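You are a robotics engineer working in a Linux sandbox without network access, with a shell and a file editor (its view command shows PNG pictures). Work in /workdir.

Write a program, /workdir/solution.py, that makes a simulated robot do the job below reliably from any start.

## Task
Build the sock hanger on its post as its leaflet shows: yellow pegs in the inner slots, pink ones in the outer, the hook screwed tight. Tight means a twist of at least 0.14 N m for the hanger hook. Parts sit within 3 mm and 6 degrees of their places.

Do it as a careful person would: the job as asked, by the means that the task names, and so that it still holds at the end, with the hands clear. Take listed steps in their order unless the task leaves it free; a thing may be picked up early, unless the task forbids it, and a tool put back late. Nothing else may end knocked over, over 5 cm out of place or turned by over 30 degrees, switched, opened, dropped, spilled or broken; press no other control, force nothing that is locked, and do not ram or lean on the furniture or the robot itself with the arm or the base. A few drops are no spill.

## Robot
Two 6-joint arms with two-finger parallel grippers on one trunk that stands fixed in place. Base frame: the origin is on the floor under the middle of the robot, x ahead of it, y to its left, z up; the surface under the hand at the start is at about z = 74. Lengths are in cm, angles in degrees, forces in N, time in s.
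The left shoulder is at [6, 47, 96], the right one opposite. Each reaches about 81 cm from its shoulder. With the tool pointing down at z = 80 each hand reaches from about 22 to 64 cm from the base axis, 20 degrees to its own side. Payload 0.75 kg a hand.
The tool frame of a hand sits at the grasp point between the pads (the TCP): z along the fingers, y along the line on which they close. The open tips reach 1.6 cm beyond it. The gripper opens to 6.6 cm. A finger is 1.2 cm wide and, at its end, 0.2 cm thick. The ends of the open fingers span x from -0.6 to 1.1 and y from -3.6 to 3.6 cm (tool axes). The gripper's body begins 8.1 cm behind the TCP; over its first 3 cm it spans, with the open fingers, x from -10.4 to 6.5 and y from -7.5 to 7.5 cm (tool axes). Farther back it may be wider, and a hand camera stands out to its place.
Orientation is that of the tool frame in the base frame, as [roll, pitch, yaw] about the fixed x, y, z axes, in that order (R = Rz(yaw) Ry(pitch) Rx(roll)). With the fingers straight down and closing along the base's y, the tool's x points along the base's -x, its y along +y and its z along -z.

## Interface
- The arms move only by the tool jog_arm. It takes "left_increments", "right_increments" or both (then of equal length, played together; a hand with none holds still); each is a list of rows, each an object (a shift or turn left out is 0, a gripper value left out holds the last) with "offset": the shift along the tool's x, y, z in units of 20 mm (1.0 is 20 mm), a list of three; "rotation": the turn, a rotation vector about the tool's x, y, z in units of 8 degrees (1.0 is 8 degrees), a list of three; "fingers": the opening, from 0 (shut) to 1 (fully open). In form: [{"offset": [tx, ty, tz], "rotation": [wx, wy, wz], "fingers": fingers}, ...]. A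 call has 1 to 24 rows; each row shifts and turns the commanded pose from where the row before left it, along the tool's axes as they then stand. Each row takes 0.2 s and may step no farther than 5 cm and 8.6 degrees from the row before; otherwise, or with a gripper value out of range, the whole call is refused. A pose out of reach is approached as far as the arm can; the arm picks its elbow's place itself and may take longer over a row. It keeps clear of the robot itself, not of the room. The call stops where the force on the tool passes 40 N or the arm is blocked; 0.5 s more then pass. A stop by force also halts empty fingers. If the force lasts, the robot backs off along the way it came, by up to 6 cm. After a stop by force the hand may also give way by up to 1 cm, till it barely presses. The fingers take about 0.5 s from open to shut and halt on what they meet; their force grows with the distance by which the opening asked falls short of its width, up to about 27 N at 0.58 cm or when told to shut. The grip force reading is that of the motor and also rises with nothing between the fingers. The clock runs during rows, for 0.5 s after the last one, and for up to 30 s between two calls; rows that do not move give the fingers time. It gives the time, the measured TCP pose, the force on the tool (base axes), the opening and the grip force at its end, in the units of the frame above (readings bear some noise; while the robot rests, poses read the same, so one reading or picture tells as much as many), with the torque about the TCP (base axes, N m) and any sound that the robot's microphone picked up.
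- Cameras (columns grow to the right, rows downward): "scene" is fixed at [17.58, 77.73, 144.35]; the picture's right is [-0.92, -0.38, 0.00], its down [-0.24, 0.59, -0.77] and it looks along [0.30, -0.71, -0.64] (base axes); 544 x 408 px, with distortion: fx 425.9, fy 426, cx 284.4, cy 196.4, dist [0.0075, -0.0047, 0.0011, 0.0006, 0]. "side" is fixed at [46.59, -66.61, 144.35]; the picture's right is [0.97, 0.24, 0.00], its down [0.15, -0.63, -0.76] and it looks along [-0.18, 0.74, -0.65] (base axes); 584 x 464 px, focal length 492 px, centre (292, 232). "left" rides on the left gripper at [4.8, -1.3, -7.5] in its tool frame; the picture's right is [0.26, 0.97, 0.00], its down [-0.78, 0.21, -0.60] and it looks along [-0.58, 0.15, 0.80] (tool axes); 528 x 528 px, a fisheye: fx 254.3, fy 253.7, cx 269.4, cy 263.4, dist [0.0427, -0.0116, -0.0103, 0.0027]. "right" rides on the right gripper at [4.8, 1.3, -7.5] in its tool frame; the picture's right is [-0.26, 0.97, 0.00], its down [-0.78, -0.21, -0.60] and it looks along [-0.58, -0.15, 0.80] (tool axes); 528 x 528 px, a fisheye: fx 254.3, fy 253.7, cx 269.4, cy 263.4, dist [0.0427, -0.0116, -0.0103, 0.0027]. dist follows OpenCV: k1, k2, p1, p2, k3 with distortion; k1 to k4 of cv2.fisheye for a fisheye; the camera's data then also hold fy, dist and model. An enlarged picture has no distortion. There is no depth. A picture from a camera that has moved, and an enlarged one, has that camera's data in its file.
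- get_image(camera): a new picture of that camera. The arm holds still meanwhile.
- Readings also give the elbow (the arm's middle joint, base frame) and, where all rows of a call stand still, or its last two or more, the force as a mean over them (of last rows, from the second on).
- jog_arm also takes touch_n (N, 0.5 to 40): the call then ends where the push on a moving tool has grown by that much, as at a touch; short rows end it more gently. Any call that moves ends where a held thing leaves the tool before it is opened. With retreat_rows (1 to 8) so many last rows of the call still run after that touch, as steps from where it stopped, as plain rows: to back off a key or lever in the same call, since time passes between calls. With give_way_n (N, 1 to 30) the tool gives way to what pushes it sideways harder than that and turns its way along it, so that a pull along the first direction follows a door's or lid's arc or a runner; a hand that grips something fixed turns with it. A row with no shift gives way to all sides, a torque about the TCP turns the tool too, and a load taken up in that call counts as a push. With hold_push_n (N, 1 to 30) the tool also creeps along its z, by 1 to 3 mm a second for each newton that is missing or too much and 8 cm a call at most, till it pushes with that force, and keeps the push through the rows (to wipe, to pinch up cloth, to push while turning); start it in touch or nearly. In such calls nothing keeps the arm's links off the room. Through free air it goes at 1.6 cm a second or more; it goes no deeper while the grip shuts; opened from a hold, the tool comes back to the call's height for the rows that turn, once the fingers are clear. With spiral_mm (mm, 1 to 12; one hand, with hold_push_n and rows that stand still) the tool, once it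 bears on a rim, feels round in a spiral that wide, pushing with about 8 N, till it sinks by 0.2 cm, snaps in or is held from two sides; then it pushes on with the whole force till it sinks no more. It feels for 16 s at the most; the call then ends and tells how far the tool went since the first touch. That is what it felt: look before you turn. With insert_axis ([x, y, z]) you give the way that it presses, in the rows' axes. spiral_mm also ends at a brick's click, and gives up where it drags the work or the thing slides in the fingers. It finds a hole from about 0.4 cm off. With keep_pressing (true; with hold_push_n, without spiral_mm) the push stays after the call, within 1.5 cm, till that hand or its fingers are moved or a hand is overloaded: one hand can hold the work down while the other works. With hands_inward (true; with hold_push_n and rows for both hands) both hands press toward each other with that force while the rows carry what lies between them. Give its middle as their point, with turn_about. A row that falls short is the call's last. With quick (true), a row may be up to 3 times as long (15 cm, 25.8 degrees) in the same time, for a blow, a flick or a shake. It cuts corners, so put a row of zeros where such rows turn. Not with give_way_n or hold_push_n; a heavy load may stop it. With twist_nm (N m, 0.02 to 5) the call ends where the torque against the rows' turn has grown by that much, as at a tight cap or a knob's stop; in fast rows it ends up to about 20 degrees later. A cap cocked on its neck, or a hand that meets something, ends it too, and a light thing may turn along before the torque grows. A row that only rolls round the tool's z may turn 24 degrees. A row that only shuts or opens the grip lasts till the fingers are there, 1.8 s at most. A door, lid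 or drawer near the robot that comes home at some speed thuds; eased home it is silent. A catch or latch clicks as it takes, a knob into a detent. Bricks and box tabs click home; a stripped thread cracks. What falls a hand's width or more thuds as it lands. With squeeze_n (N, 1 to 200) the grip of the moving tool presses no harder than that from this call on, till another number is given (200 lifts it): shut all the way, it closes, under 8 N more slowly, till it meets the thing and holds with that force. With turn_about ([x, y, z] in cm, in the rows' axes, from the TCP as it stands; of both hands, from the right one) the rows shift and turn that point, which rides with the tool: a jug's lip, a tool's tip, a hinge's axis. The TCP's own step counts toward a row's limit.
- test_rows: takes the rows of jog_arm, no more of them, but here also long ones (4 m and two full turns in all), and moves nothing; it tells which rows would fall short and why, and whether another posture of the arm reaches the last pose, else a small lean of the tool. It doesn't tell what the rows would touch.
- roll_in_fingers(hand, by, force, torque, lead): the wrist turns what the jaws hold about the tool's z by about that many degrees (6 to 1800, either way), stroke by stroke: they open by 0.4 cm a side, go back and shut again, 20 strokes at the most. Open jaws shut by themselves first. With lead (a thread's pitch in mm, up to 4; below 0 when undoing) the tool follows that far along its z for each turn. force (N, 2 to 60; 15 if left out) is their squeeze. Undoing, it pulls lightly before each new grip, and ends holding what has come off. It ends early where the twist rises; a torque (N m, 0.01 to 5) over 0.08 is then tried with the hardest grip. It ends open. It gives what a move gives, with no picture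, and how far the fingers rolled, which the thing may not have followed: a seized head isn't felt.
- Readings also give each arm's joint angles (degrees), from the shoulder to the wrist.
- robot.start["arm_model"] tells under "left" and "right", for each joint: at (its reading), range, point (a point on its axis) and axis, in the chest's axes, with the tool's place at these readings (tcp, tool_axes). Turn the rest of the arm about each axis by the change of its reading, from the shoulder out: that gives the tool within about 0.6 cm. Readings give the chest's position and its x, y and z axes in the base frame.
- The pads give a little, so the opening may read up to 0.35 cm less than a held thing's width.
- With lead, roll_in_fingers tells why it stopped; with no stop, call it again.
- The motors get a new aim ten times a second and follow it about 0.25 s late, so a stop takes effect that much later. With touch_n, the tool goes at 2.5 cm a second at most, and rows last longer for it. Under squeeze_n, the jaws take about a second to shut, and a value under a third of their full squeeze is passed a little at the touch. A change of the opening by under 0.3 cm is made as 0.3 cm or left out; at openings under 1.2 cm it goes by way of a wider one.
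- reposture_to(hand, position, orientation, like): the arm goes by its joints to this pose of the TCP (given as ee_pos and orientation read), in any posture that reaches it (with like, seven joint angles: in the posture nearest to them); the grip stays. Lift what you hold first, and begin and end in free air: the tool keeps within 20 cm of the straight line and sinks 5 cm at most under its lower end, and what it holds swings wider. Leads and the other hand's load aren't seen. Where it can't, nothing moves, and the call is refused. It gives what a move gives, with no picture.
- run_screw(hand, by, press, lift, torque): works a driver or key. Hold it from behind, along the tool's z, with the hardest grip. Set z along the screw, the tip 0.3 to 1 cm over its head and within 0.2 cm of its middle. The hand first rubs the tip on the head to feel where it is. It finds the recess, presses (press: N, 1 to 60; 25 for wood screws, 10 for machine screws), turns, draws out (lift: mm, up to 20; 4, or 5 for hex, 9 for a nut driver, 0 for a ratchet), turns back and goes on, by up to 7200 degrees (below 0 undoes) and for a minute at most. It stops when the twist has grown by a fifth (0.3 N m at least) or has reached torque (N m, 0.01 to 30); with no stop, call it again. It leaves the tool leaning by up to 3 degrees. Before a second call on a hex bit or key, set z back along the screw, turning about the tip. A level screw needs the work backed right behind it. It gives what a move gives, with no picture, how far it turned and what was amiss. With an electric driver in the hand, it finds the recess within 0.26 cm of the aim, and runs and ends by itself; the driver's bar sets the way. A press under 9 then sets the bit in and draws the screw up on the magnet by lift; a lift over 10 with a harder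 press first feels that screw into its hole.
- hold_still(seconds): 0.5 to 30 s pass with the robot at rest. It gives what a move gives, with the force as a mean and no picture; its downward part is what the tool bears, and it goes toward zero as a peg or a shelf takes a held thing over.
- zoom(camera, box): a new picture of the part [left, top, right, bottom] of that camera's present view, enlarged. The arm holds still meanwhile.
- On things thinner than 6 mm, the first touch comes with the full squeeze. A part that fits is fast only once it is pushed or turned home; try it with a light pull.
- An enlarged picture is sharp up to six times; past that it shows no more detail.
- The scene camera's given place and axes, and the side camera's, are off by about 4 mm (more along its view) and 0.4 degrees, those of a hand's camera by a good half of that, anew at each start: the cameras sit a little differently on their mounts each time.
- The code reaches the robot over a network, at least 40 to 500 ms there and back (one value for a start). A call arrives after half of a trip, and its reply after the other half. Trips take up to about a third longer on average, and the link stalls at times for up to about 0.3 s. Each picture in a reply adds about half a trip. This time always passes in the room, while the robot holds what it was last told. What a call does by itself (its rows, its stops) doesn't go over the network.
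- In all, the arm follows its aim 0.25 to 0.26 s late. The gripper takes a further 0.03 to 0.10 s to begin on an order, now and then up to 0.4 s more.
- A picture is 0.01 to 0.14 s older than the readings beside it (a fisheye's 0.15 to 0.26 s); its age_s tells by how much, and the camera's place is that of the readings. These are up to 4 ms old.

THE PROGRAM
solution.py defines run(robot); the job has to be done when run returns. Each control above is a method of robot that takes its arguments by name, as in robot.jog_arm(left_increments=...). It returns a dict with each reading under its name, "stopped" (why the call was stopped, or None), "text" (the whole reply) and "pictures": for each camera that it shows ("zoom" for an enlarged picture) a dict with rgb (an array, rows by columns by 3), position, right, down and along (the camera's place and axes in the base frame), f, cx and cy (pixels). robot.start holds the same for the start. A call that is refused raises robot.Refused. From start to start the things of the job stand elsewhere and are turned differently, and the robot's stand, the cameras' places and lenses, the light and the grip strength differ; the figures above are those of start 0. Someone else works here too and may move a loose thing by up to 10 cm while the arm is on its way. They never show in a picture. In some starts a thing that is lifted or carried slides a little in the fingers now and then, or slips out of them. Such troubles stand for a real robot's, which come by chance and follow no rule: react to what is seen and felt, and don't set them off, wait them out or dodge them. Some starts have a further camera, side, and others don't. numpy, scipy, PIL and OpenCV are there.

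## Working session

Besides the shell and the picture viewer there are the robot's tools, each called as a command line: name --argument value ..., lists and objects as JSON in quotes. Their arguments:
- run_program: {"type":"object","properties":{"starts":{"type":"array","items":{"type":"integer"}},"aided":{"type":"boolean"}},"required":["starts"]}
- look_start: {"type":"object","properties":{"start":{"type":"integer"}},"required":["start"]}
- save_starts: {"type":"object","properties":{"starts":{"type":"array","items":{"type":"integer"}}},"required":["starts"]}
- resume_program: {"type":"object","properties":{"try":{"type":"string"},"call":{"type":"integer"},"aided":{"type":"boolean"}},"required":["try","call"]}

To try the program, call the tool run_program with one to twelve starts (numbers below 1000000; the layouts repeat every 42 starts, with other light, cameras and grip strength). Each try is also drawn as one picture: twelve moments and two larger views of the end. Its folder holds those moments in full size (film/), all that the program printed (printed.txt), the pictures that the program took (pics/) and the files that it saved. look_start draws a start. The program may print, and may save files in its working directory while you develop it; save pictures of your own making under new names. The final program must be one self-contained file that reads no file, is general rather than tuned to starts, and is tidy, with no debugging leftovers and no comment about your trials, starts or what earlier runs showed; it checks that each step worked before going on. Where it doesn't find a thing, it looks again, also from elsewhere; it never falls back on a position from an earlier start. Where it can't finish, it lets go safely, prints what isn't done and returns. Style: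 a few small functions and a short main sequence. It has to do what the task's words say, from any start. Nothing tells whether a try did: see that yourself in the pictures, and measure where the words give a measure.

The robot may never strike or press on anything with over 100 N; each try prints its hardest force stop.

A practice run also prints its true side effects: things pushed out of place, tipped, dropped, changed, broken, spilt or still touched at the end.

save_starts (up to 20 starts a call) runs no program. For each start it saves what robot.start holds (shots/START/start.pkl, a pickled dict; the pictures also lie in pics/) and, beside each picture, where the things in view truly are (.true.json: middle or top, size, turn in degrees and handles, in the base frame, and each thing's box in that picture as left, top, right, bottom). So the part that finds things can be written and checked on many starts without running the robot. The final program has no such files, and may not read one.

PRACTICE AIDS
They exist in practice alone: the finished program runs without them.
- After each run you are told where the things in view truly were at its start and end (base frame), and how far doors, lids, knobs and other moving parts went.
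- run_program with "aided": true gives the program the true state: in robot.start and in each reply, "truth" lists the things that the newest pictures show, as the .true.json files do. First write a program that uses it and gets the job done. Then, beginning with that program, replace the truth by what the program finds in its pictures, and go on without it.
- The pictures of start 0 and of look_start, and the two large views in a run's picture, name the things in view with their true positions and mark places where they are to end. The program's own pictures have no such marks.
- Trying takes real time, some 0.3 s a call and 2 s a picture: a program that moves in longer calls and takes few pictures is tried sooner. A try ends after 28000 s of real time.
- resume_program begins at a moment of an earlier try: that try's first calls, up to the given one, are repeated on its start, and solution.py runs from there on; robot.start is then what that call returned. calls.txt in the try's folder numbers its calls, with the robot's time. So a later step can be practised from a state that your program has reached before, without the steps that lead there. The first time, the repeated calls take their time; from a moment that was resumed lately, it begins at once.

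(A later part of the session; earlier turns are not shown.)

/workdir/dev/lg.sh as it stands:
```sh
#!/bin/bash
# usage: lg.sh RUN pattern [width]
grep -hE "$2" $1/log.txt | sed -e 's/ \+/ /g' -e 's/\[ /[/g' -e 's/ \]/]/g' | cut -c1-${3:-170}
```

```bash
cd /workdir && cat src/70_finding.py src/75_survey.py src/78_fitting.py
```

```text
# ---------------------------------------------------------------- finding and measuring things

SIGHT = unit(np.array([-0.3, 0, 1]))  # where a hand camera sees past its fingers, in tool axes
GOOD, SURE = 0.55, 0.66  # the least match of a fit that is believed, where the part was expected and where it wasn't
LYING, STANDING = (1.5, 10), ((1.5, 1.5, 0.2), (0.5, 0.5, 15))  # how far off a first guess may be
IN_FINGERS = (0.5, 0.15, 0.5), (1, 4, 1)  # and how far a held part may have slid, in tool axes


def ball(point, radius):
    return point + radius * np.vstack([np.eye(3), -np.eye(3)])


def viewpoints(scene, hand, point, distance):
    """Free postures in which a hand's camera sees a point from above, the best first."""
    outward = point - hand.shoulder
    heading = np.degrees(np.arctan2(outward[1], outward[0]))
    yaw, tilt, roll = box(range(-60, 61, 20), range(-10, 61, 10), range(-90, 91, 30)).T[..., None]
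    poses = shift(point) @ turn((heading + yaw) * Z) @ turn((180 - tilt) * Y) @ turn(roll * Z)
    poses = poses @ shift(-hand.mount[:3, 3] - distance * SIGHT)
    joints = hand.joints_for(poses)
    costs = strain(joints) + 6 * (1 + (poses[:, :3, :3] @ SIGHT)[:, 2]) + (abs(yaw + roll) + abs(yaw))[:, 0] / 200
    things = scene.things()
    return (joints[k] for k in np.argsort(costs) if costs[k] < 4 and scene.room(hand, joints[k], 3, things) >= 3)


def screen(scene, hand, view, but):
    """Tell a view what may hide the part that is looked for."""
    other = scene.other(hand)
    bodies = [(fingers(round(hand.opening, 1)), view.pose @ inv(hand.mount)), (RAIL, view.pose @ inv(hand.mount))]
    bodies += gripper(other.pose, other.opening)[:2]
    bodies += [(part.shape, part.pose) for part in [scene.hub] + scene.parts if part is not but]
    bodies += [(POST, scene.board), (RACKS, shift(-0.7 * Z) @ scene.board)]
    view.screens = [(solids, inv(view.pose) @ pose, 0.06 if solids is bodies[0][0] else 0.0) for solids, pose in bodies
                    if view.sees(apply(inv(view.pose) @ pose, solids.rim))]


def blobs(view, colour, height, area):
    """Where a colour shows on the level at this height, within area (x range, y range); the largest patches first."""
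    x, y = np.meshgrid(*[np.arange(*span, 0.25) for span in area])
    points = apply(inv(view.pose), np.dstack([x, y, np.full_like(x, height)]))
    pixels = view.project(points)
    shown = sample(view.mask(colour) * (1 - view.hidden()), pixels) * view.inside(pixels) * (points[..., 2] > 1)
    _, _, stats, middles = cv2.connectedComponentsWithStats((cv2.blur(shown, (3, 3)) > 0.5).astype(np.uint8))
    found = sorted(zip(stats[1:, 4] / 16, middles[1:]), key=lambda f: -f[0])
    return [(size, np.array([x[0, 0] + middle[0] / 4, y[0, 0] + middle[1] / 4, height])) for size, middle in found]


def best(fits):
    return max(fits, key=lambda found: found.match)


def search(view, shape, groups, reach, count=10, slack=LYING):
    """Fits, in the camera's frame, from the likeliest of each group of guesses in the base frame."""
    starts = sorted((match_outlines(view, shape, inv(view.pose) @ poses, reach) for poses in groups), key=lambda s: -s[0])
    return [best(fit(view, shape, pose, slack, span) for span in (12, 32)) for _, pose in starts[:count]]


def polish(scene, view, shape, found, slack, rounds):
    """Try again from poses that would look much the same."""
    for _ in range(rounds if found.share else 0):
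        step = scene.random.multivariate_normal(np.zeros(6), inv(found.info)) * scene.random.uniform(0.5, 2)
        found = best([found, fit(view, shape, nudge(found.pose, shape.middle, step), slack, 12)])
    return found


def see_hub(hand, view, guess, reach):
    view.screens = [(fingers(round(hand.opening, 1)), inv(hand.mount), 0.3)]
    return best(search(view, HUB, [[guess @ turn(yaw * Z)] for yaw in (0, -18, 18, -36, 36)], reach))


def find_hub(scene):
    for hand, y in itertools.product(scene.hands, (0, 15, -15)):
        scene.travel(hand, next(viewpoints(scene, hand, np.array([45, y, 84.5]), 30)))
        for size, middle in blobs(hand.look(), 'teal', 84.0, ((25, 68), (-35, 35)))[:3]:
            view = hand.look(ball(middle, 7))
            found = see_hub(hand, view, shift(middle) @ turn(-45 * Z), 3)
            pose = view.pose @ found.pose
            if found.match > GOOD and angle(pose[:3, 2], Z) < 12 and abs(pose[2, 3] - 84.5) < 4:
                scene.hub.pose = level(pose)
                return
        scene.park(hand)
    raise Trouble('the hub is not to be seen')


def level(pose):
    """The hub's pose set upright, with the socket on its x axis pointing ahead and to the right."""
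    return shift(pose[:3, 3]) @ turn((np.degrees(np.arctan2(pose[1, 0], pose[0, 0])) % 90 - 90) * Z)


def hub_sightings(scene, hand):
    """Look at the hub from unlike postures, and at the fingers: they show where the camera sits on the hand."""
    postures = np.array(list(itertools.islice(viewpoints(scene, hand, scene.hub.pose[:3, 3], 21), 120)))
    chosen = [postures[0]]
    while len(chosen) < 6:
        apart = norm((postures[:, None] - chosen) * [1, 1, 1, 1, 1, 0.4], axis=2).min(1)
        chosen.append(postures[apart.argmax()])
    sightings, mounts, open_fingers = [], [], fingers(round(hand.opening, 1))
    for joints in chosen[:1] + sorted(chosen[1:], key=lambda joints: joints[5]):
        scene.travel(hand, joints)
        tips = apply(hand.pose, box([-1.2, 1.8], [-4.6, 4.6], [1.6]))
        view = hand.look(np.vstack([tips, ball(scene.hub.pose[:3, 3], 6.5)]))
        mounts += [fit(view, open_fingers, inv(hand.given_mount) @ shift(off), (0.4, 0.1), 24)
                   for off in scene.random.normal(0, 0.2, (6, 3))]
        found = see_hub(hand, view, scene.hub.pose, 4)
        if found.match > GOOD and found.share > 0.6 and gap(view.pose @ found.pose, scene.hub.pose)[1] < 20:
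            sightings.append((view.reading, found.pose))
    if len(sightings) < 3 or best(mounts).match < GOOD:
        raise Trouble(f"the {hand.name} camera doesn't make out the hub or its fingers")
    hand.mount = shift(inv(best(mounts).pose)[:3, 3] - hand.given_mount[:3, 3]) @ hand.given_mount
    scene.park(hand)
    return sightings


def calibrate(scene):
    """Find the joint offsets with which both hands see the hub in one place."""
    sightings = [hub_sightings(scene, hand) for hand in scene.hands]

    def hub_at(values):
        return shift(values[12:15]) @ scene.hub.pose @ turn(values[15] * Z)

    def misses(values):
        found = [values[:12] / np.tile([0.8, 0.8, 1.0, 3, 3, 3], 2)]
        for hand, seen, offsets in zip(scene.hands, sightings, values[:12].reshape(2, 6)):
            for reading, pose in seen:
                miss = inv(hub_at(values)) @ hand.pose_at(reading + offsets) @ hand.mount @ pose
                found += [miss[:3, 3] / 0.15, rotvec(miss) / 0.6]
        return np.concatenate(found)

    values = least_squares(misses, np.zeros(16), loss='soft_l1').x
    scene.hub.pose = hub_at(values)
    for hand, offsets in zip(scene.hands, values[:12].reshape(2, 6)):
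        hand.target, hand.offsets = hand.target + offsets - hand.offsets, offsets
        hand.update(hand.reply)


def locate(scene, hand, view, part, reach):
    """Where a view shows a part that is expected within reach of its known pose; None if it doesn't."""
    screen(scene, hand, view, part)
    guess, slack, axes, pivot = inv(view.pose) @ part.pose, (0.5, part.play), np.eye(3), part.shape.middle
    turns = np.vstack([0 * Z, scene.random.normal(0, 1.25 * part.play, (24, 3))])
    if part is hand.held:
        guess, slack, axes = inv(hand.grasp.pose @ hand.mount), IN_FINGERS, hand.grasp.pose[:3, :3]
        pivot, turns = apply(hand.grasp.pose, TIP), np.linspace(-48, 48, 25)[:, None] * axes[:, 1]
    fits = [fit(view, part.shape, guess, slack, span, axes) for span in (6, 12, 24)]
    for span in (8, 12, 24) * 4:
        step = np.concatenate([axes @ scene.random.normal(0, 0.6 * np.array(s), 3) for s in slack])
        start = nudge(best(fits).pose if span == 8 else guess, pivot, step)
        fits.append(fit(view, part.shape, guess, slack, span, axes, start))
    if best(fits).match < SURE and not part.seated:
        guesses = np.array([nudge(view.pose @ guess, pivot, np.r_[0, 0, 0, t]) for t in turns])
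        fits += search(view, part.shape, guesses[:, None], reach, 6, (1.5, 2.5 * part.play))
    found = best(fits)
    return view.pose @ found.pose if found.match > GOOD and found.share > 0.15 else None


def around(part, reach):
    return np.vstack([ball(corner, reach) for corner in apply(part.pose, box(*zip(part.shape.low, part.shape.high)))])
# ---------------------------------------------------------------- looking for loose parts

NEEDED = {ARM: 4, HOOK: 1, **dict.fromkeys(PEGS.values(), 4)}
AREA = np.array([[-19, 19], [-55, 55]])  # where parts may lie, in the board's frame
SPOTS = box((-8, 8), (-42, -27, -10, 10, 27, 42), [BOARD_TOP])  # where to look, in the board's frame


def swept(yaws, tilt, roll):
    return turn(np.array(yaws)[:, None] * Z) @ turn(tilt * Y) @ turn(roll)


def lying_turns(shape):
    """The ways a part may lie, in groups."""
    if shape is ARM:
        return [swept(np.arange(first, first + 180, 7.5), tilt, roll * X)
                for first in (0, 180) for tilt in (-8, 8) for roll in range(0, 360, 90)]
    if shape is HOOK:
        return [swept(range(0, 360, 12), tilt, roll * Z) for roll in range(0, 360, 30) for tilt in (89, 103)]
    return [swept(range(0, 360, 12), tilt, roll * Z) for tilt, roll in ((93, 0), (93, 90), (180, 0))]


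def along(eye, spot, height):
    """The point at this height on the line from an eye through a spot."""
    return eye + (spot - eye) * (height - eye[2]) / (spot[2] - eye[2])


def identify(scene, view, shape, spot):
    """The pose of the part that a view shows at a patch of its colour, if it is one."""
    def laid(turns, floor):
        height = scene.board[2, 3] + floor - apply(turns[0], shape.extent - shape.middle)[:, 2].min()
        return shift(along(view.pose[:3, 3], spot, height)) @ turns @ shift(-shape.middle)

    def fits(groups, count, slack):
        found = search(view, shape, groups, 4, count, slack)
        return [polish(scene, view, shape, f, slack, int(100 * max(0, f.match - 0.5))) for f in found]

    def rests(found):
        corners = apply(inv(scene.board) @ view.pose @ found.pose, shape.extent)
        return -1.6 < GROUND.distance(corners).min() < 3.0 and corners[:, 0].mean() > AREA[0][0]

    found = fits([laid(turns, BOARD_TOP) for turns in lying_turns(shape)], 8, LYING)
    if shape is not ARM:
        floor = BOARD_TOP if shape is HOOK else RACK_TOP + shape.low[2]
        found = [f for f in found if not stands(shape, view.pose @ f.pose)]
        found += fits([laid(swept([yaw], 0, 0 * Z), floor) for yaw in range(0, 360, 24)], 3, STANDING)
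    found = [f for f in found if f.match > SURE and f.share > (0.8 if shape is ARM else 0.35) and rests(f)]
    if found:
        return view.pose @ max(found, key=lambda f: f.match ** 2 * match_outlines(view, shape, [f.pose], 0)[0]).pose


def stands(shape, pose):
    return shape is not ARM and angle(pose[:3, 2], Z) < 25


def new_part(scene, shape, pose):
    """A part set on what bears it. A peg or hook that stands at all stands upright, the peg in a rack."""
    part = Part(shape, pose)
    if stands(shape, pose):
        part.pose, part.play = frame(pose[:3, 3], pose[:3, 1], Z), 1.0
        if shape is not HOOK:
            part.pose[2, 3] = scene.board[2, 3] + RACK_TOP
    sunk = GROUND.distance(apply(inv(scene.board) @ part.pose, shape.extent)).min()
    part.pose = shift(max(-sunk, 0) * Z) @ part.pose
    return part


def missing(scene):
    return [shape for shape, count in NEEDED.items() if sum(part.shape is shape for part in scene.parts) < count]


def look_around(scene, hand):
    """Note the missing parts that a hand's camera shows from where it is."""
    view = hand.look()
    eye = view.pose[:3, 3]
    screen(scene, hand, view, None)
    for shape in missing(scene):
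        patches = blobs(view, shape.colour, scene.board[2, 3] + BOARD_TOP + 1.2, AREA + scene.board[:2, 3:])
        for size, spot in patches[:8]:
            known = any(part.shape.cut(apply(inv(part.pose), np.array([eye + 1.1 * (spot - eye)])),
                                       apply(inv(part.pose), eye), 0.4) for part in scene.parts if part.shape is shape)
            if size > 0.4 * shape.size and norm((spot - eye)[:2]) < 27 and not known and shape in missing(scene):
                close = hand.look(ball(spot, shape.size + 3.5))
                screen(scene, hand, close, None)
                pose = identify(scene, close, shape, spot)
                if pose is not None and all(norm(apply(pose, shape.middle) - apply(part.pose, shape.middle)) > 0.9
                                            for part in scene.parts if part.shape is shape):
                    scene.parts.append(new_part(scene, shape, pose))


def survey(scene, near):
    """Look over the board, first near these points, till no part is missing."""
    spots = apply(scene.board, SPOTS)
    for spot in [*near, *spots[np.argsort(norm(spots - near[0], axis=1))]]:
        if not missing(scene):
            break
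        hand = min(scene.hands, key=lambda hand: norm(hand.shoulder - spot))
        joints = next(viewpoints(scene, hand, spot, 30), None)
        if joints is not None:
            hand.set_fingers(1.0)
            scene.travel(hand, joints)
            look_around(scene, hand)
# ---------------------------------------------------------------- fitting a held part into its hole


class Mate:
    """How a part goes in: how deep, how deep the hand takes it, how far it dips and tilts to find the hole,
    and the corners that may lead, each with the way to its walls."""

    def __init__(self, depth, carry, dip, tilt, entries):
        self.depth, self.carry, self.dip, self.tilt, self.entries = depth, carry, dip, np.array([*tilt, 0]), entries


def corners(middle, half):
    return [(middle + toward * [*half, 0], toward) for toward in box((-1, 1), (-1, 1), [0])]


MATES = {ARM: Mate(2.0, 2.0, 0.45, (13, 9), corners([2.1, 0, -2.0], (0.8, 0.5))),
         HOOK: Mate(1.4, 0.9, 0.45, (-14, -14), [(0.45 * side, -side) for side in (X, -X, Y, -Y)]),
         **dict.fromkeys(PEGS.values(), Mate(5.8, 2.5, 0.8, (13, 9), corners([0, 0, -5.8], (0.75, 0.5))))}


def check_grip(scene, hand, view=None):
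    """See how the held part sits in the fingers."""
    part = hand.held
    view = view or hand.look(around(part, 1))
    pose = locate(scene, hand, view, part, 1.5)
    if pose is not None:
        hand.grasp.pose = inv(pose) @ view.pose @ inv(hand.mount)
        hand.update(hand.reply)
    return pose is not None


class Fitting:
    """A part's way to its seat on a target. Its lowest corner leads; toward points to the walls that it is drawn to."""

    def __init__(self, scene, hand, part, grasp, target, seat, cost, entry):
        self.scene, self.hand, self.part, self.grasp = scene, hand, part, grasp
        self.target, self.seat, self.goal = target, seat, target.pose @ seat
        self.mate, (self.corner, self.toward) = MATES[part.shape], entry
        home, wide = self.tool(0, 0, -self.mate.carry), grasp.width + SPARE
        self.cost = cost + grasp.awkward + tool_cost(scene, hand, part, [
            (home @ shift(-0.3 * Z), wide, 0.2), (self.tool(1, 0, -self.mate.dip), grasp.width, 0.5),
            (self.waiting(), grasp.width, 1.0), (home @ shift(-BACK * Z), wide, 0.5)])

    def tool(self, lean, aside, height):
        """The tool's pose with the corner so far past its walls and so high over the rim."""
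        tilt = turn(lean * np.cross(Z, self.toward) * self.mate.tilt)
        return (self.goal @ shift(self.corner + aside * self.toward + (self.mate.depth + height) * Z) @ tilt
                @ shift(-self.corner) @ self.grasp.pose)

    def waiting(self):
        return self.tool(1, 0, 2) @ shift(-1.5 * Z)

    def look(self):
        """One picture of the part and its target. Gives how far the corner is past its walls, and its height."""
        hand = self.hand
        view = hand.look(np.vstack([around(self.part, 0.5), around(self.target, 0.5)]))
        check_grip(self.scene, hand, view)
        pose = locate(self.scene, hand, view, self.target, 1.0)
        if pose is not None:
            self.goal = pose @ self.seat
        off = apply(inv(self.goal) @ self.part.pose, self.corner) - self.corner
        return (off * self.toward)[self.toward != 0], off[2] - self.mate.depth

    def enter(self):
        """Dip the corner into the hole, draw it to the walls and set the part upright. Gives whether it is in."""
        hand, dip = self.hand, self.mate.dip
        for _ in range(3):
            hand.line_to(self.tool(1, -0.35, 0.7), 0.7)
            hand.settle(0.15, 1)
            if abs(self.look()[0] + 0.35).max() < 0.3:
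                break
        hand.line_to(self.tool(1, -0.35, -dip), 0.3, still=0)
        aside = np.full(3, 0.4)
        for _ in range(3):
            hand.line_to(self.tool(1, aside, -dip), 0.2)
            past, height = self.look()
            if past.max() > 0.25 and height > -0.15:
                return False
            if past.min() > -0.1:
                break
            aside[self.toward != 0] = np.where(past < -0.1, aside[self.toward != 0] + 0.25, 0.25)
        hand.line_to(self.tool(0, 0.2, -1.3), 0.12)
        return self.look()[1] < -0.5

    def push(self):
        """Take the part in as far as the hand has to. Gives whether it got there."""
        carry = self.mate.carry
        for beyond in (0.6, 1.2, 1.8) if carry == self.mate.depth else (0, 0.4, 0.8):
            self.hand.line_to(self.tool(0, 0, -carry - beyond), 0.4)
            if self.look()[1] < (0.2 if carry == self.mate.depth else 0.6) - carry:
                return True

    def inspect(self):
        """How high the part that was let go stands over its seat; None if it isn't there."""
        scene, hand, part = self.scene, self.hand, self.part
        view = hand.look(np.vstack([around(part, 1.5), around(self.target, 0.5)]))
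        pose = locate(scene, hand, view, self.target, 1.0)
        goal = inv(view.pose) @ (self.goal if pose is None else pose @ self.seat)
        screen(scene, hand, view, part)
        found = best(fit(view, part.shape, goal @ shift(height * Z), ((0.15, 0.15, 0.5), 3), span)
                     for height in np.arange(0, self.mate.depth - self.mate.carry + 1, 0.3) for span in (8, 16))
        return (inv(goal) @ found.pose)[2, 3] if found.match > GOOD else None
```

```bash
cd /workdir && cat src/80_planning.py src/85_skills.py src/90_job.py dev/hooks.py dev/x18.py
```

```text
# ---------------------------------------------------------------- choosing grasps and hands

SPARE = 1.6  # how much wider than a part the fingers come to it
BACK = 5.0  # and from how far
APART = 0.9  # the least room between the two grippers
HANDOVER = 3.0  # the cost of passing a part to the other hand
MEETINGS = (shift(box((-11, -3), range(-20, 21, 10), (8, 14, 20)))[:, None]
            @ turn(Rotation.random(500, random_state=0).as_rotvec(degrees=True))).reshape(-1, 4, 4)


class Grasp:
    """The tool's pose in a part's frame, the part's width there, and how ill it suits fitting the part."""

    def __init__(self, pose, width, awkward):
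        self.pose, self.width, self.awkward = pose, width, awkward

    def bodies(self, back=0.0):
        return gripper(self.pose @ shift(-back * Z), self.width + SPARE)


def pinches(middle, closing, up, half, width, awkward):
    """Grasps on two faces about a middle, coming down against up, with the tips staying above their far edge."""
    for lean, side in itertools.product(range(-90, 91, 15), (1, -1)):
        sin, cos = np.sin(np.radians(lean)), np.cos(np.radians(lean))
        along = sin * np.cross(up, closing) - cos * up
        depth = np.clip((half - 0.2 - 0.5 * abs(sin)) / max(cos, 0.01), -0.1, 0.9 - 0.5 * abs(sin))
        pose = frame(middle + depth * along, side * closing, along) @ shift(-TIP)
        yield Grasp(pose, width, awkward + (lean / 60) ** 2)


def arm_faces():
    across = [(x, Y, up, 0.5, 2.2, awkward if up[2] > 0 else np.inf) for up in (Z, -Z)
              for x, awkward in ((2.6, 0), (3.4, 1), (5.4, np.inf), (10.5, np.inf), (13.2, np.inf))]
    flat = [(x, Z, up, 1.1, 1.0, np.inf) for x in (5.2, 10.5) for up in (Y, -Y)]
    return [(x * X + 0.5 * Z, *rest) for x, *rest in across + flat]


@functools.cache
def grasps(shape):
    if shape is ARM:
        faces = arm_faces()
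    elif shape is HOOK:
        faces = [(1.7 * Z, apply(turn(yaw * Z), X), Z, 1.0, 2.7, 0.5) for yaw in range(15, 180, 30)]
        faces += [(9.7 * Z, Y, Z, 1.2, 0.76, 0)]
    else:
        faces = [(0.6 * Z, Y, Z, 0.6, 1.4, 0), (0.6 * Z, X, Z, 0.6, 2.2, 0),
                 (-2.5 * Z, Y, Z, 0.7, 1.0, 1), (-2.5 * Z, X, Z, 0.7, 1.5, 1)]
    found = [grasp for face in faces for grasp in pinches(*face)
             if clearance(grasp.bodies() + grasp.bodies(2.5), [(shape, np.eye(4))], 0.3) >= 0.3]
    for grasp in found:
        slant = angle(apply(grasp.pose, CAMERA) - shape.low[2] * Z, Z)
        grasp.awkward += 3 * soft(slant, 60, 85) + (shape is not ARM) * 4 * soft(slant, 18, 5)
    return found


def tool_cost(scene, hand, part, stations):
    """How hard it is to have the tool at each (pose, opening, least room) in turn; endless where it can't be."""
    joints = hand.joints_for(np.array([pose for pose, _, _ in stations]))
    cost = strain(joints).max() + (np.inf if np.ptp(joints, axis=0).max() > 60 else 0)
    things = scene.things([part])
    for posture, (_, opening, least) in zip(joints, stations):
        if cost < np.inf:
            room = clearance(hand.bodies(posture, opening), things, 2 * least + 0.2)
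            cost += np.inf if room < least else soft(room, 2 * least + 0.2, least)
    return cost


def lift_height(part):
    return 7.5 if part.shape in PEGS.values() and part.pose[2, 2] > 0.9 else 4.0


def pick_cost(scene, hand, part, grasp):
    tool = part.pose @ grasp.pose
    stations = [(tool @ shift(-back * Z), grasp.width + SPARE, least)
                for back, least in ((0.3, 0.2), (1.5, 0.35), (BACK, 0.5))]
    return tool_cost(scene, hand, part, stations + [(shift(lift_height(part) * Z) @ tool, grasp.width, 0.5)])


def meeting(scene, part, given, taken):
    """The giver's joint angles where a part can pass from one (hand, grasp) to another; None if there are none."""
    (giver, first), (taker, second) = given, taken
    if any(clearance(first.bodies(a), second.bodies(b), APART) < APART for a, b in ((0, 0), (0, 2.5), (2.5, 0))):
        return None
    poses = scene.board @ MEETINGS @ shift(-part.shape.middle)
    for hand, grasp in (given, taken):
        poses = poses[strain(hand.joints_for(poses @ grasp.pose)) < 1]
    if not len(poses):
        return None
    joints = np.array([[hand.joints_for(poses @ grasp.pose @ shift(-back * Z)) for back in (0, BACK)]
                       for hand, grasp in (given, taken)])
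    costs = (strain(joints).sum((0, 1)) + np.ptp(joints, axis=1).max((0, 2)) / 40 + poses[:, 2, 3] / 20
             + (abs(joints[..., 3]) / 200 + abs(joints[..., 5]) / 400).sum((0, 1)) / 2)
    things = scene.things([part])
    for k in np.argsort(costs)[:40]:
        (gives, gone), (takes, coming) = [[hand.bodies(posture, grasp.width + SPARE) for posture in postures]
                                          for (hand, grasp), postures in zip((given, taken), joints[:, :, k])]
        if (costs[k] < np.inf and clearance(gives[3:], takes[3:], 3) >= 3
                and clearance([(part.shape, poses[k])] + gives + gone + takes + coming, things, 3) >= 3):
            return joints[0, 0, k]


def fittings(scene, hand, part, grasp, places):
    """The ways of fitting a part in this grasp to one of the places, (target, seat, cost); the easiest few."""
    goals = np.array([target.pose @ seat for target, seat, _ in places])
    costs = strain(hand.joints_for(goals @ grasp.pose)) + [cost for *_, cost in places] + grasp.awkward
    return [Fitting(scene, hand, part, grasp, *places[k], entry) for k in np.argsort(costs)[:3] if costs[k] < np.inf
            for entry in MATES[part.shape].entries]


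def plan(scene, part, places):
    """The cheapest chain of (hand, grasp) that takes a part from where it is to one of the places, and its fitting."""
    holds = list(itertools.product(scene.hands, grasps(part.shape)))
    starts = {(hand, hand.grasp): 0 for hand in scene.hands if hand.held is part}
    holds += list(starts)
    starts = starts or {hold: cost for hold in holds if (cost := pick_cost(scene, hold[0], part, hold[1])) < np.inf}
    if not starts:
        return None
    ends = {}
    for hand, grasp in holds:
        easiest = min(fittings(scene, hand, part, grasp, places), key=lambda f: f.cost, default=None)
        if easiest and easiest.cost < np.inf:
            ends[hand, grasp] = easiest
    relays = [holds[k] for k in scene.random.permutation(len(holds))[:80]]
    chains = []
    for (start, cost), (end, fitting) in itertools.product(starts.items(), ends.items()):
        ways = [[start]] if start == end else [[start, end]] if start[0] is not end[0] else [
            [start, relay, end] for relay in relays if relay[0] is not end[0]]
        chains += [(cost + fitting.cost + HANDOVER * (len(way) - 1), way) for way in ways]
    passable = functools.cache(lambda given, taken: meeting(scene, part, given, taken) is not None)
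    for _, chain in sorted(chains, key=lambda c: c[0]):
        if all(map(passable, chain, chain[1:])):
            return chain, ends[chain[-1]]
# ---------------------------------------------------------------- taking, passing, placing and screwing

FORK = 3.0  # the opening with which the fingers turn the hook by its ring
TIGHT = 0.45  # N m as the wrist reads it, which leaves room for its friction


def take(scene, hand, part, grasp):
    """Shut the fingers on a part that lies somewhere or is in the other hand."""
    hand.set_fingers(grasp.width + SPARE)
    scene.travel(hand, hand.joints_for(part.pose @ grasp.pose @ shift(-BACK * Z)))
    for back, reach in ((1.5, 1.5), (0, 0.6)):
        pose = locate(scene, hand, hand.look(around(part, reach)), part, reach)
        if pose is None and back:
            raise Trouble("a part isn't where it was")
        part.pose = part.pose if pose is None else pose
        hand.line_to(part.pose @ grasp.pose @ shift(-back * Z))
        hand.settle(0.2)
    hand.set_fingers(0)
    hand.held, hand.grasp = part, Grasp(grasp.pose, grasp.width, grasp.awkward)
    if abs(hand.opening + 0.1 - grasp.width) > 0.4:
        release(hand)
        raise Trouble('the fingers missed a part')
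    part.play = Part.play


def release(hand):
    hand.follow([hand.joints], still=0)
    hand.set_fingers(hand.grasp.width + SPARE)
    hand.held = None
    hand.line_to(hand.pose @ shift(-BACK * Z))


def pick_up(scene, part, hand, grasp):
    scene.park(scene.other(hand))
    take(scene, hand, part, grasp)
    hand.line_to(shift(lift_height(part) * Z) @ hand.pose_at(hand.target))
    check_grip(scene, hand)


def hand_over(scene, part, given, taken):
    (giver, _), (taker, grasp) = given, taken
    scene.travel(giver, meeting(scene, part, given, taken))
    take(scene, taker, part, grasp)
    release(giver)
    scene.park(giver)
    taker.update(giver.reply)
    check_grip(scene, taker)


def insert(scene, fitting):
    hand, part, target = fitting.hand, fitting.part, fitting.target
    scene.park(scene.other(hand))
    scene.travel(hand, hand.joints_for(fitting.waiting()))
    fitting.look()
    if not (any(fitting.enter() for _ in range(3)) and fitting.push()):
        hand.grasp.awkward += 2
        raise Trouble("a part doesn't go in")
    release(hand)
    part.pose, part.seated, part.play = target.pose @ fitting.seat, True, 2.5
    fitting.inspect()


def fork(hand, hook, tilt, roll, back=0.0):
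    """The tool's poses astride the hook's ring, leaning away from the shoulder."""
    middle = apply(hook.pose, 8.9 * Z)
    outward = middle - hand.shoulder
    return (shift(middle) @ turn(np.degrees(np.arctan2(outward[1], outward[0])) * Z) @ turn((180 - tilt) * Y)
            @ turn(np.multiply.outer(roll, Z)) @ shift((1.3 - back) * Z - TIP))


def stroke(scene, hand, hook, tilt):
    """Turn the hook by up to half a turn, with the fingers as a fork. Gives whether it is tight."""
    def roll_to(roll, limit):
        rolls = np.linspace(hand.target[5], roll, 2 + int(abs(roll - hand.target[5]) / 8))[1:]
        return hand.follow(hand.joints_for(fork(hand, hook, tilt, rolls)), twist_nm=limit)

    pose = locate(scene, hand, hand.look(around(hook, 1)), hook, 1.0)
    hook.pose = hook.pose if pose is None else pose
    across = inv(fork(hand, hook, tilt, 0))[:3, :3] @ hook.pose[:3, 1]
    first = (np.degrees(np.arctan2(-across[0], across[1])) + 165) % 180 - 165
    hand.follow([hand.joints_for(fork(hand, hook, tilt, first, 4.5))])
    hand.settle(0.15)
    hand.line_to(fork(hand, hook, tilt, first))
    hand.set_fingers(FORK)
    tight = False
    if roll_to(min(first + 225, 145), 0.15):
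        for roll in hand.joints[5] + np.arange(3, 22, 3):
            roll_to(roll, 1.0)
            if tight := -hand.pose[:3, 2] @ hand.reply[hand.name + '_moment'] > TIGHT:
                break
    last = hand.joints[5] - 45
    while roll_to(last, 1.0):
        pass
    hand.set_fingers(FORK + 1.5)
    hand.line_to(fork(hand, hook, tilt, last, 4.5))
    hook.pose = hook.pose @ turn((first - last) * Z)
    return tight


def screw(scene, hook):
    def cost(choice):
        return strain(choice[0].joints_for(fork(choice[0], hook, choice[1], 0))) + choice[1] / 12

    hand, tilt = min(itertools.product(scene.hands, range(0, 45, 2)), key=cost)
    scene.park(scene.other(hand))
    hand.set_fingers(FORK + 1.5)
    scene.travel(hand, hand.joints_for(fork(hand, hook, tilt, 0, 4.5)))
    hook.play = np.array([2.0, 2.0, 20.0])
    if not any(stroke(scene, hand, hook, tilt) for _ in range(14)):
        raise Trouble("the hook doesn't get tight")
# ---------------------------------------------------------------- the job


def seated(scene, shape):
    return [part for part in scene.parts if part.shape is shape and part.seated]


def free_places(scene, shape):
    """(target, seat, cost) of the places for a kind of part; near arms would be in the way of far ones."""
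    if shape is HOOK:
        return [(scene.hub, shift(ARM_TOP * Z) @ turn(yaw * Z), 0) for yaw in range(0, 360, 20)]
    if shape is ARM:
        places = [(scene.hub, turn(yaw * Z), 2.5 * (yaw > 90)) for yaw in range(0, 360, 90)]
    else:
        places = [(arm, shift([SLOTS[shape.colour], 0, ARM_TOP]) @ turn(yaw * Z), 0)
                  for arm in seated(scene, ARM) for yaw in (0, 180)]
    return [(target, seat, cost) for target, seat, cost in places
            if all(norm(apply(target.pose @ seat - part.pose, shape.middle)) > 3 for part in seated(scene, shape))]


def choose(scene, shape):
    """The part to go on with, its chain of holds and its fitting: the held one, else the nearest that can be had."""
    loose = [part for part in scene.parts if part.shape is shape and not part.seated]
    loose.sort(key=lambda part: norm(apply(part.pose, shape.middle) - scene.hub.pose[:3, 3]))
    for part in [hand.held for hand in scene.hands if hand.held] or loose:
        if found := plan(scene, part, free_places(scene, shape)):
            return part, *found
    raise Trouble(f'no {NAMES[shape]} can be brought to its place')


def recover(scene, part):
    """Get the hands clear, and look for the part anew unless it is still held."""
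    for hand in scene.hands:
        hand.jog([{}])
        if hand.held and hand.opening < 0.35:
            hand.held = None
    if all(hand.held is not part for hand in scene.hands):
        scene.parts.remove(part)
        survey(scene, [apply(part.pose, part.shape.middle) * [1, 1, 0] + (scene.board[2, 3] + BOARD_TOP) * Z])


def install(scene, shape):
    """Bring one more part of a kind to a free place."""
    for _ in range(14):
        part, chain, fitting = choose(scene, shape)
        try:
            if chain[0][0].held is not part:
                pick_up(scene, part, *chain[0])
            elif len(chain) > 1:
                hand_over(scene, part, *chain[:2])
            else:
                insert(scene, fitting)
                return part
        except Trouble:
            recover(scene, part)
    raise Trouble(f"a {NAMES[shape]} doesn't get to its place")


def get_ready(scene):
    for hand in scene.hands[::-1]:
        scene.park(hand)
    find_hub(scene)
    calibrate(scene)
    survey(scene, apply(scene.board, np.array([[0, 25, BOARD_TOP], [-2, -27, BOARD_TOP]])))
import pickle,time,traceback
np.set_printoptions(precision=2,suppress=True,linewidth=250)
LOG=open('log.txt','w'); DUMP=[]; TRUTH=[None]; NOW=[0.0]
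def say(*a): print('%6.1f'%NOW[0],*a,file=LOG,flush=True)
def pp(T): return '%s %s'%(T[:3,3],rotvec(T).round(1))
_jog=Hand.jog
def jog(self,rows,**o):
    r=_jog(self,rows,**o); NOW[0]=self.reply['t']; T=self.pose_at(self.target)
    say(self.name[0],len(rows),o or '','q',self.joints.round(),'p',self.pose[:3,3],'err',self.pose[:3,3]-T[:3,3],'lag',self.aim-self.reading,'F',self.reply[self.name+'_ft_force'],self.reply[self.name+'_moment'],'w',self.opening,r or '')
    if o or r: say('   TEXT',[l for l in self.reply['text'].split('\n') if not any(k in l for k in('_ee_pos','_orientation','_ft_force','_moment','_grip_','_joint angles','_elbow','chest ')) and not l.startswith('t:')])
    return r
Hand.jog=jog
class Tap:
    def __init__(s,robot): s.__dict__.update(r=robot,n=0,pics=0,start=robot.start,Refused=robot.Refused); TRUTH[0]=robot.start.get('truth')
    def __getattr__(s,k):
        f=getattr(s.r,k)
        def g(**a):
            r=f(**a); s.n+=1
            if r.get('pictures'): s.pics+=1; TRUTH[0]=r.get('truth'); s.last=list(r['pictures'].values())[0]
            return r
        return g
_look=Hand.look
def look(self,points=None):
    v=_look(self,points); v.id=len(DUMP); v.hand=self.name
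    DUMP.append(dict(hand=self.name,pic={k:x for k,x in self.robot.last.items() if k!='rgb'},jpg=cv2.imencode('.png',v.rgb)[1],pose=v.pose,mount=self.mount,opening=self.opening,truth=TRUTH[0],call=self.robot.n,t=NOW[0],fits=[]))
    say('LOOK',v.id,self.name,'call',self.robot.n); return v
Hand.look=look
def dump(): pickle.dump(DUMP,open('views.pkl','wb'))
def truth(name): return [t for t in TRUTH[0] or [] if name in t['name']]
def sname(s): return {HUB:'HUB',ARM:'ARM',HOOK:'HOOK',PEGS['yellow']:"PEGS['yellow']",PEGS['pink']:"PEGS['pink']"}.get(s)
LASTFIT=[]
_fit=fit
def fit(view,shape,pose,*a,**k):
    f=_fit(view,shape,pose,*a,**k); LASTFIT.append(f); return f
_locate=locate
def locate(scene,hand,view,part,*a,**k):
    LASTFIT.clear(); r=_locate(scene,hand,view,part,*a,**k); f=max(LASTFIT,key=lambda f:f.match)
    DUMP[view.id]['fits'].append((sname(part.shape),f.pose,f.match,f.share,inv(view.pose)@part.pose)); T=view.pose@f.pose; m=part.shape.middle
    say('  locate',sname(part.shape),'n',len(LASTFIT),'m %.2f s %.2f'%(f.match,f.share),'mid',apply(T,m),'moved',apply(T,m)-apply(part.pose,m),rotvec(T@inv(part.pose)).round(1),'' if r is not None else 'REJECTED'); return r
SHAPES={'HUB':HUB,'ARM':ARM,'HOOK':HOOK,"PEGS['yellow']":PEGS['yellow'],"PEGS['pink']":PEGS['pink']}
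import io
class _P(pickle.Pickler):
    def persistent_id(s,o):
        if isinstance(o,Shape): return 'S'+sname(o)
        if isinstance(o,Tap): return 'robot'
        if isinstance(o,View): return 'view'
        if isinstance(o,Scene): return None
def _state(o): return o.__dict__
def checkpoint(scene,tag='',**extra):
    r=scene.hands[0].robot; allp=[scene.hub]+scene.parts
    def enc(v):
        if isinstance(v,Part): return ('#part',allp.index(v))
        if isinstance(v,Shape): return ('#shape',sname(v))
        if isinstance(v,Hand): return ('#hand',scene.hands.index(v))
        if isinstance(v,Grasp): return ('#grasp',dict(v.__dict__))
        if isinstance(v,(list,tuple)): return ('#seq',type(v)==list,[enc(x) for x in v])
        if isinstance(v,dict): return ('#dict',[(enc(k),enc(x)) for k,x in v.items()])
        return v
    E=lambda o,skip=():{k:enc(v) for k,v in o.__dict__.items() if k not in skip}
    st=dict(parts=[E(p) for p in allp],hands=[E(h,('robot','lens','reply')) for h in scene.hands],lens=[{k:x for k,x in h.lens.__dict__.items() if k not in('rgb','image','masks','screens')} for h in scene.hands],scene=E(scene,('hands','hub','parts')),extra={k:enc(v) for k,v in extra.items()},n=r.n)
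    pickle.dump(st,open('state_%d.pkl'%r.n,'wb')); say('CHECKPOINT',r.n,tag)
def restore(robot,st):
    scene=Scene.__new__(Scene); robot.n=st['n']; allp=[Part.__new__(Part) for _ in st['parts']]; scene.hands=[Hand.__new__(Hand) for _ in range(2)]
    def dec(v):
        if isinstance(v,tuple) and v and isinstance(v[0],str):
            if v[0]=='#part': return allp[v[1]]
            if v[0]=='#shape': return SHAPES[v[1]]
            if v[0]=='#hand': return scene.hands[v[1]]
            if v[0]=='#grasp': g=Grasp.__new__(Grasp); g.__dict__.update(v[1]); return g
            if v[0]=='#seq': return (list if v[1] else tuple)(dec(x) for x in v[2])
            if v[0]=='#dict': return {dec(k):dec(x) for k,x in v[1]}
        return v
    for o,d in zip(allp+scene.hands+[scene],st['parts']+st['hands']+[st['scene']]): o.__dict__.update({k:dec(v) for k,v in d.items()})
    scene.hub,scene.parts=allp[0],allp[1:]; scene.hub.seated,scene.hub.play=True,1.5
    for h in scene.hands: h.__dict__.setdefault('grasp',None)
    for h,l in zip(scene.hands,st['lens']):
        h.robot=robot; h.lens=View.__new__(View); h.lens.__dict__.update(l,rgb=np.zeros((528,528,3),np.uint8)); h.update(robot.start)
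    return scene,{k:dec(v) for k,v in st['extra'].items()}
STATE=None
_flook=Fitting.look
def flook(self):
    r=_flook(self); rel=inv(self.goal)@self.part.pose
    say('FIT past',r[0],'h %.2f'%r[1],'rot',rotvec(rel).round(1),'F',self.hand.reply[self.hand.name+'_ft_force'],'goal',self.goal[:3,3],rotvec(inv(self.target.pose@self.seat)@self.goal).round(1)); return r
Fitting.look=flook
def traced(name,show=lambda r:r,owner=None):
    g=getattr(owner,name) if owner else globals()[name]
    def f(*a,**k):
        t0=time.process_time()
        try: r=g(*a,**k)
        except Trouble as t: say('STEP',name,'TROUBLE',t); raise
        say('STEP',name,show(r),'cpu %.1f'%(time.process_time()-t0)); return r
    setattr(owner,name,f) if owner else globals().__setitem__(name,f)
def gname(h,g):
    p=apply(g.pose,TIP); return '%s tip%s z%s x%s w%.1f'%(h.name[0],p.round(1),g.pose[:3,2].round(1),g.pose[:3,0].round(1),g.width)
def showplan(r):
    part,chain,f=r; return '%s %s | %s | cost %.1f seat %s entry %s'%(sname(part.shape),apply(part.pose,part.shape.middle).round(1),' > '.join(gname(*h) for h in chain),f.cost,apply(f.goal,part.shape.middle).round(1),f.toward)
traced('choose',showplan)
for n in ('pick_up','hand_over','insert','recover','stroke','screw','survey'): traced(n)
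for n in ('enter','push','inspect'): traced(n,owner=Fitting)
_identify=identify
def identify(scene,view,shape,spot):
    LASTFIT.clear(); t0=time.process_time(); r=_identify(scene,view,shape,spot); d=DUMP[-1]; fs=sorted(LASTFIT,key=lambda f:-f.match)
    f=fs[0] if r is None else min(fs,key=lambda f:sum(gap(d['pose']@f.pose,r)))
    d['fits'].append((sname(shape),f.pose,f.match,f.share,None)); d['spot']=spot; d['board']=scene.board; d['known']=[(sname(p.shape),p.pose) for p in scene.parts]; d['ok']=r is not None
    T=d['pose']@f.pose; c=apply(T,shape.middle); ts=truth({ARM:'hanger arm',HOOK:'hook'}.get(shape,shape.colour+' peg')); t=min(ts,key=lambda t:norm(c-t['centre']),default=None)
    say('IDENT',len(DUMP)-1,sname(shape),'m %.2f s %.2f'%(f.match,f.share),c,'tilt %.0f'%angle(T[:3,2],Z),'OK' if r is not None else 'NONE','true',t and (c-t['centre'],t['tilt']),'cpu %.1f'%(time.process_time()-t0)); return r
def true_all():
    return {t['name']+str(t['centre']):t for d in DUMP for t in d['truth'] or []}
def report(scene):
    n={NAMES[s]:len(seated(scene,s)) for s in NEEDED}; return ''.join(str(v) for v in n.values())
def run(robot):
    robot=Tap(robot); t0=time.time()
    try:
        if STATE: scene,_=restore(robot,STATE)
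        else:
            scene=Scene(robot); get_ready(scene); say('STEP missing',[sname(s) for s in missing(scene)]); checkpoint(scene,'survey')
        for shape,count in NEEDED.items():
            while len(seated(scene,shape))<count:
                part=install(scene,shape); say('STEP truth',[(t['name'][:10],t['centre'],t['tilt']) for t in TRUTH[0] or [] if norm(t['centre']-apply(part.pose,shape.middle))<3.5]); checkpoint(scene,NAMES[shape])
            if shape is HOOK and not getattr(scene,'tight',0): screw(scene,seated(scene,HOOK)[0]); scene.tight=1; checkpoint(scene,'tight')
        for hand in scene.hands: scene.park(hand)
        print('DONE',end=' ')
    except Exception as e: say(traceback.format_exc()); print('EXC',repr(e)[:80],end=' ')
    finally: print(report(scene),'cpu %.0f real %.0f'%(time.process_time(),time.time()-t0)); dump()
```

```bash
cd /workdir && for s in 1 5; do echo == $s; dev/lg.sh runs/031_start$s "STEP|Trace|Error|Trouble" 220 | head -40; done
```

```text
== 1
 176.1 STEP survey None cpu 59.4
 176.1 STEP missing ["PEGS['yellow']", "PEGS['pink']"]
 176.1 STEP choose ARM [34.6 18.4 76.] | l tip[2.6 0. 0.2] z[0. 0. -1.] x[-1. 0. 0.] w2.2 | cost 0.3 seat [51.3 16.5 84.1] entry [1. 1. 0.] cpu 1.9
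 194.1 STEP pick_up None cpu 1.0
 194.1 STEP choose ARM [34.3 18.2 79.6] | l tip[2.4 0. 0.2] z[-0. -0. -1.] x[-1. 0. 0.] w2.2 | cost 0.4 seat [51.3 16.5 84.1] entry [1. 1. 0.] cpu 1.2
 216.3 STEP enter True cpu 2.2
 218.7 STEP push True cpu 0.5
 223.6 STEP inspect 0.2251494715754898 cpu 0.5
 223.6 STEP insert None cpu 4.0
 223.6 STEP truth [('hanger arm', [51.1, 16.9, 83.4], 6)]
 223.6 STEP choose ARM [56.8 19.7 75.8] | l tip[2.6 0. 0.4] z[0.5 0. -0.9] x[-0.9 0. -0.5] w2.2 | cost 1.0 seat [51.2 5. 84.1] entry [1. -1. 0.] cpu 1.0
 241.9 STEP pick_up None cpu 1.4
 241.9 STEP choose ARM [56.6 19.8 79.5] | l tip[2.6 0. 0.4] z[0.5 0. -0.9] x[-0.9 0. -0.5] w2.2 | cost 1.0 seat [51.2 5. 84.1] entry [1. -1. 0.] cpu 0.8
 241.9 STEP insert TROUBLE the left hand finds no free way
 246.8 STEP recover None cpu 0.0
 246.8 STEP choose ARM [56.7 19.7 79.7] | l tip[2.6 0. 0.4] z[0.5 0. -0.9] x[-0.9 0. -0.5] w2.2 | cost 1.0 seat [51.2 5. 84.1] entry [1. -1. 0.] cpu 0.8
 246.8 STEP insert TROUBLE the left hand finds no free way
 250.8 STEP recover None cpu 0.0
 250.8 STEP choose ARM [56.8 19.6 79.8] | l tip[2.6 0. 0.4] z[0.5 0. -0.9] x[-0.9 0. -0.5] w2.2 | cost 1.0 seat [51.2 5. 84.1] entry [1. -1. 0.] cpu 0.8
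 250.8 STEP insert TROUBLE the left hand finds no free way
 255.3 STEP recover None cpu 0.0
 255.3 STEP choose ARM [56.8 19.6 80.] | l tip[2.6 0. 0.4] z[0.5 0. -0.9] x[-0.9 0. -0.5] w2.2 | cost 1.0 seat [51.2 5. 84.1] entry [1. -1. 0.] cpu 0.8
 255.3 STEP insert TROUBLE the left hand finds no free way
 259.5 STEP recover None cpu 0.0
 259.5 STEP choose ARM [56.9 19.6 80.1] | l tip[2.6 0. 0.4] z[0.5 0. -0.9] x[-0.9 0. -0.5] w2.2 | cost 1.0 seat [51.2 5. 84.1] entry [1. -1. 0.] cpu 0.8
 259.5 STEP insert TROUBLE the left hand finds no free way
 264.0 STEP recover None cpu 0.0
 264.0 STEP choose ARM [56.9 19.6 80.2] | l tip[2.6 0. 0.4] z[0.5 0. -0.9] x[-0.9 0. -0.5] w2.2 | cost 1.0 seat [51.2 5. 84.1] entry [1. -1. 0.] cpu 0.8
 264.0 STEP insert TROUBLE the left hand finds no free way
 268.8 STEP recover None cpu 0.0
 268.8 STEP choose ARM [56.9 19.6 80.2] | l tip[2.6 0. 0.4] z[0.5 0. -0.9] x[-0.9 0. -0.5] w2.2 | cost 1.0 seat [51.2 5. 84.1] entry [1. -1. 0.] cpu 0.8
 268.8 STEP insert TROUBLE the left hand finds no free way
 273.1 STEP recover None cpu 0.0
 273.1 STEP choose ARM [56.9 19.6 80.3] | l tip[2.6 0. 0.4] z[0.5 0. -0.9] x[-0.9 0. -0.5] w2.2 | cost 1.0 seat [51.2 5. 84.1] entry [1. -1. 0.] cpu 0.8
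 273.1 STEP insert TROUBLE the left hand finds no free way
 277.5 STEP recover None cpu 0.0
 277.5 STEP choose ARM [56.9 19.6 80.4] | l tip[2.6 0. 0.4] z[0.5 0. -0.9] x[-0.9 0. -0.5] w2.2 | cost 1.0 seat [51.2 5. 84.1] entry [1. -1. 0.] cpu 0.8
 277.5 STEP insert TROUBLE the left hand finds no free way
 281.4 STEP recover None cpu 0.0
 281.4 STEP choose ARM [57. 19.6 80.4] | l tip[2.6 0. 0.4] z[0.5 0. -0.9] x[-0.9 0. -0.5] w2.2 | cost 1.0 seat [51.2 5. 84.1] entry [1. -1. 0.] cpu 0.8
== 5
 158.5 STEP survey None cpu 60.2
 158.5 STEP missing []
 158.5 STEP choose ARM [42.9 10.1 75.5] | l tip[2.6 0. 0.4] z[0.5 0. -0.9] x[-0.9 0. -0.5] w2.2 | cost 0.7 seat [51.3 -4.1 84.] entry [1. 1. 0.] cpu 0.9
 190.7 STEP pick_up None cpu 1.0
 190.7 STEP choose ARM [42.6 10.2 79.2] | l tip[2.6 0. 0.5] z[0.5 0. -0.9] x[-0.9 -0. -0.5] w2.2 | cost 0.6 seat [51.3 -4.1 84.] entry [1. 1. 0.] cpu 0.5
 190.7 STEP insert TROUBLE the left hand finds no free way
 195.8 STEP recover None cpu 0.0
 195.8 STEP choose ARM [42.7 10.1 79.4] | l tip[2.6 0. 0.5] z[0.5 0. -0.9] x[-0.9 -0. -0.5] w2.2 | cost 0.6 seat [51.3 -4.1 84.] entry [1. 1. 0.] cpu 0.5
 195.8 STEP insert TROUBLE the left hand finds no free way
 200.2 STEP recover None cpu 0.0
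 200.2 STEP choose ARM [42.8 10.1 79.5] | l tip[2.6 0. 0.5] z[0.5 0. -0.9] x[-0.9 -0. -0.5] w2.2 | cost 0.6 seat [51.3 -4.1 84.] entry [1. 1. 0.] cpu 0.5
 200.2 STEP insert TROUBLE the left hand finds no free way
 204.8 STEP recover None cpu 0.0
 204.8 STEP choose ARM [42.8 10.1 79.7] | l tip[2.6 0. 0.5] z[0.5 0. -0.9] x[-0.9 -0. -0.5] w2.2 | cost 0.6 seat [51.3 -4.1 84.] entry [1. 1. 0.] cpu 0.5
 204.8 STEP insert TROUBLE the left hand finds no free way
 209.2 STEP recover None cpu 0.0
 209.2 STEP choose ARM [42.9 10.1 79.8] | l tip[2.6 0. 0.5] z[0.5 0. -0.9] x[-0.9 -0. -0.5] w2.2 | cost 0.6 seat [51.3 -4.1 84.] entry [1. 1. 0.] cpu 0.5
 209.2 STEP insert TROUBLE the left hand finds no free way
 213.9 STEP recover None cpu 0.0
 213.9 STEP choose ARM [42.9 10. 79.9] | l tip[2.6 0. 0.5] z[0.5 0. -0.9] x[-0.9 -0. -0.5] w2.2 | cost 0.6 seat [51.3 -4.1 84.] entry [1. 1. 0.] cpu 0.5
 213.9 STEP insert TROUBLE the left hand finds no free way
 218.7 STEP recover None cpu 0.0
 218.7 STEP choose ARM [42.9 10. 80.] | l tip[2.6 0. 0.5] z[0.5 0. -0.9] x[-0.9 -0. -0.5] w2.2 | cost 0.6 seat [51.3 -4.1 84.] entry [1. 1. 0.] cpu 0.5
 218.7 STEP insert TROUBLE the left hand finds no free way
 223.0 STEP recover None cpu 0.0
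 223.0 STEP choose ARM [42.9 10. 80.] | l tip[2.6 0. 0.5] z[0.5 0. -0.9] x[-0.9 -0. -0.5] w2.2 | cost 0.6 seat [51.3 -4.1 84.] entry [1. 1. 0.] cpu 0.5
 223.0 STEP insert TROUBLE the left hand finds no free way
 227.4 STEP recover None cpu 0.0
 227.4 STEP choose ARM [43. 10. 80.1] | l tip[2.6 0. 0.5] z[0.5 0. -0.9] x[-0.9 -0. -0.5] w2.2 | cost 0.6 seat [51.3 -4.1 84.] entry [1. 1. 0.] cpu 0.5
 227.4 STEP insert TROUBLE the left hand finds no free way
 231.7 STEP recover None cpu 0.0
 231.7 STEP choose ARM [43. 10. 80.1] | l tip[2.6 0. 0.5] z[0.5 0. -0.9] x[-0.9 -0. -0.5] w2.2 | cost 0.6 seat [51.3 -4.1 84.] entry [1. 1. 0.] cpu 0.5
 231.7 STEP insert TROUBLE the left hand finds no free way
 236.4 STEP recover None cpu 0.0
 236.4 STEP choose ARM [43. 10. 80.2] | l tip[2.6 0. 0.5] z[0.5 0. -0.9] x[-0.9 -0. -0.5] w2.2 | cost 0.6 seat [51.3 -4.1 84.] entry [1. 1. 0.] cpu 0.5
 236.4 STEP insert TROUBLE the left hand finds no free way
 240.6 STEP recover None cpu 0.0
 240.6 STEP choose ARM [43. 10. 80.2] | l tip[2.6 0. 0.5] z[0.5 0. -0.9] x[-0.9 -0. -0.5] w2.2 | cost 0.6 seat [51.3 -4.1 84.] entry [1. 1. 0.] cpu 0.5
 240.6 STEP insert TROUBLE the left hand finds no free way
 245.1 STEP recover None cpu 0.0
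```

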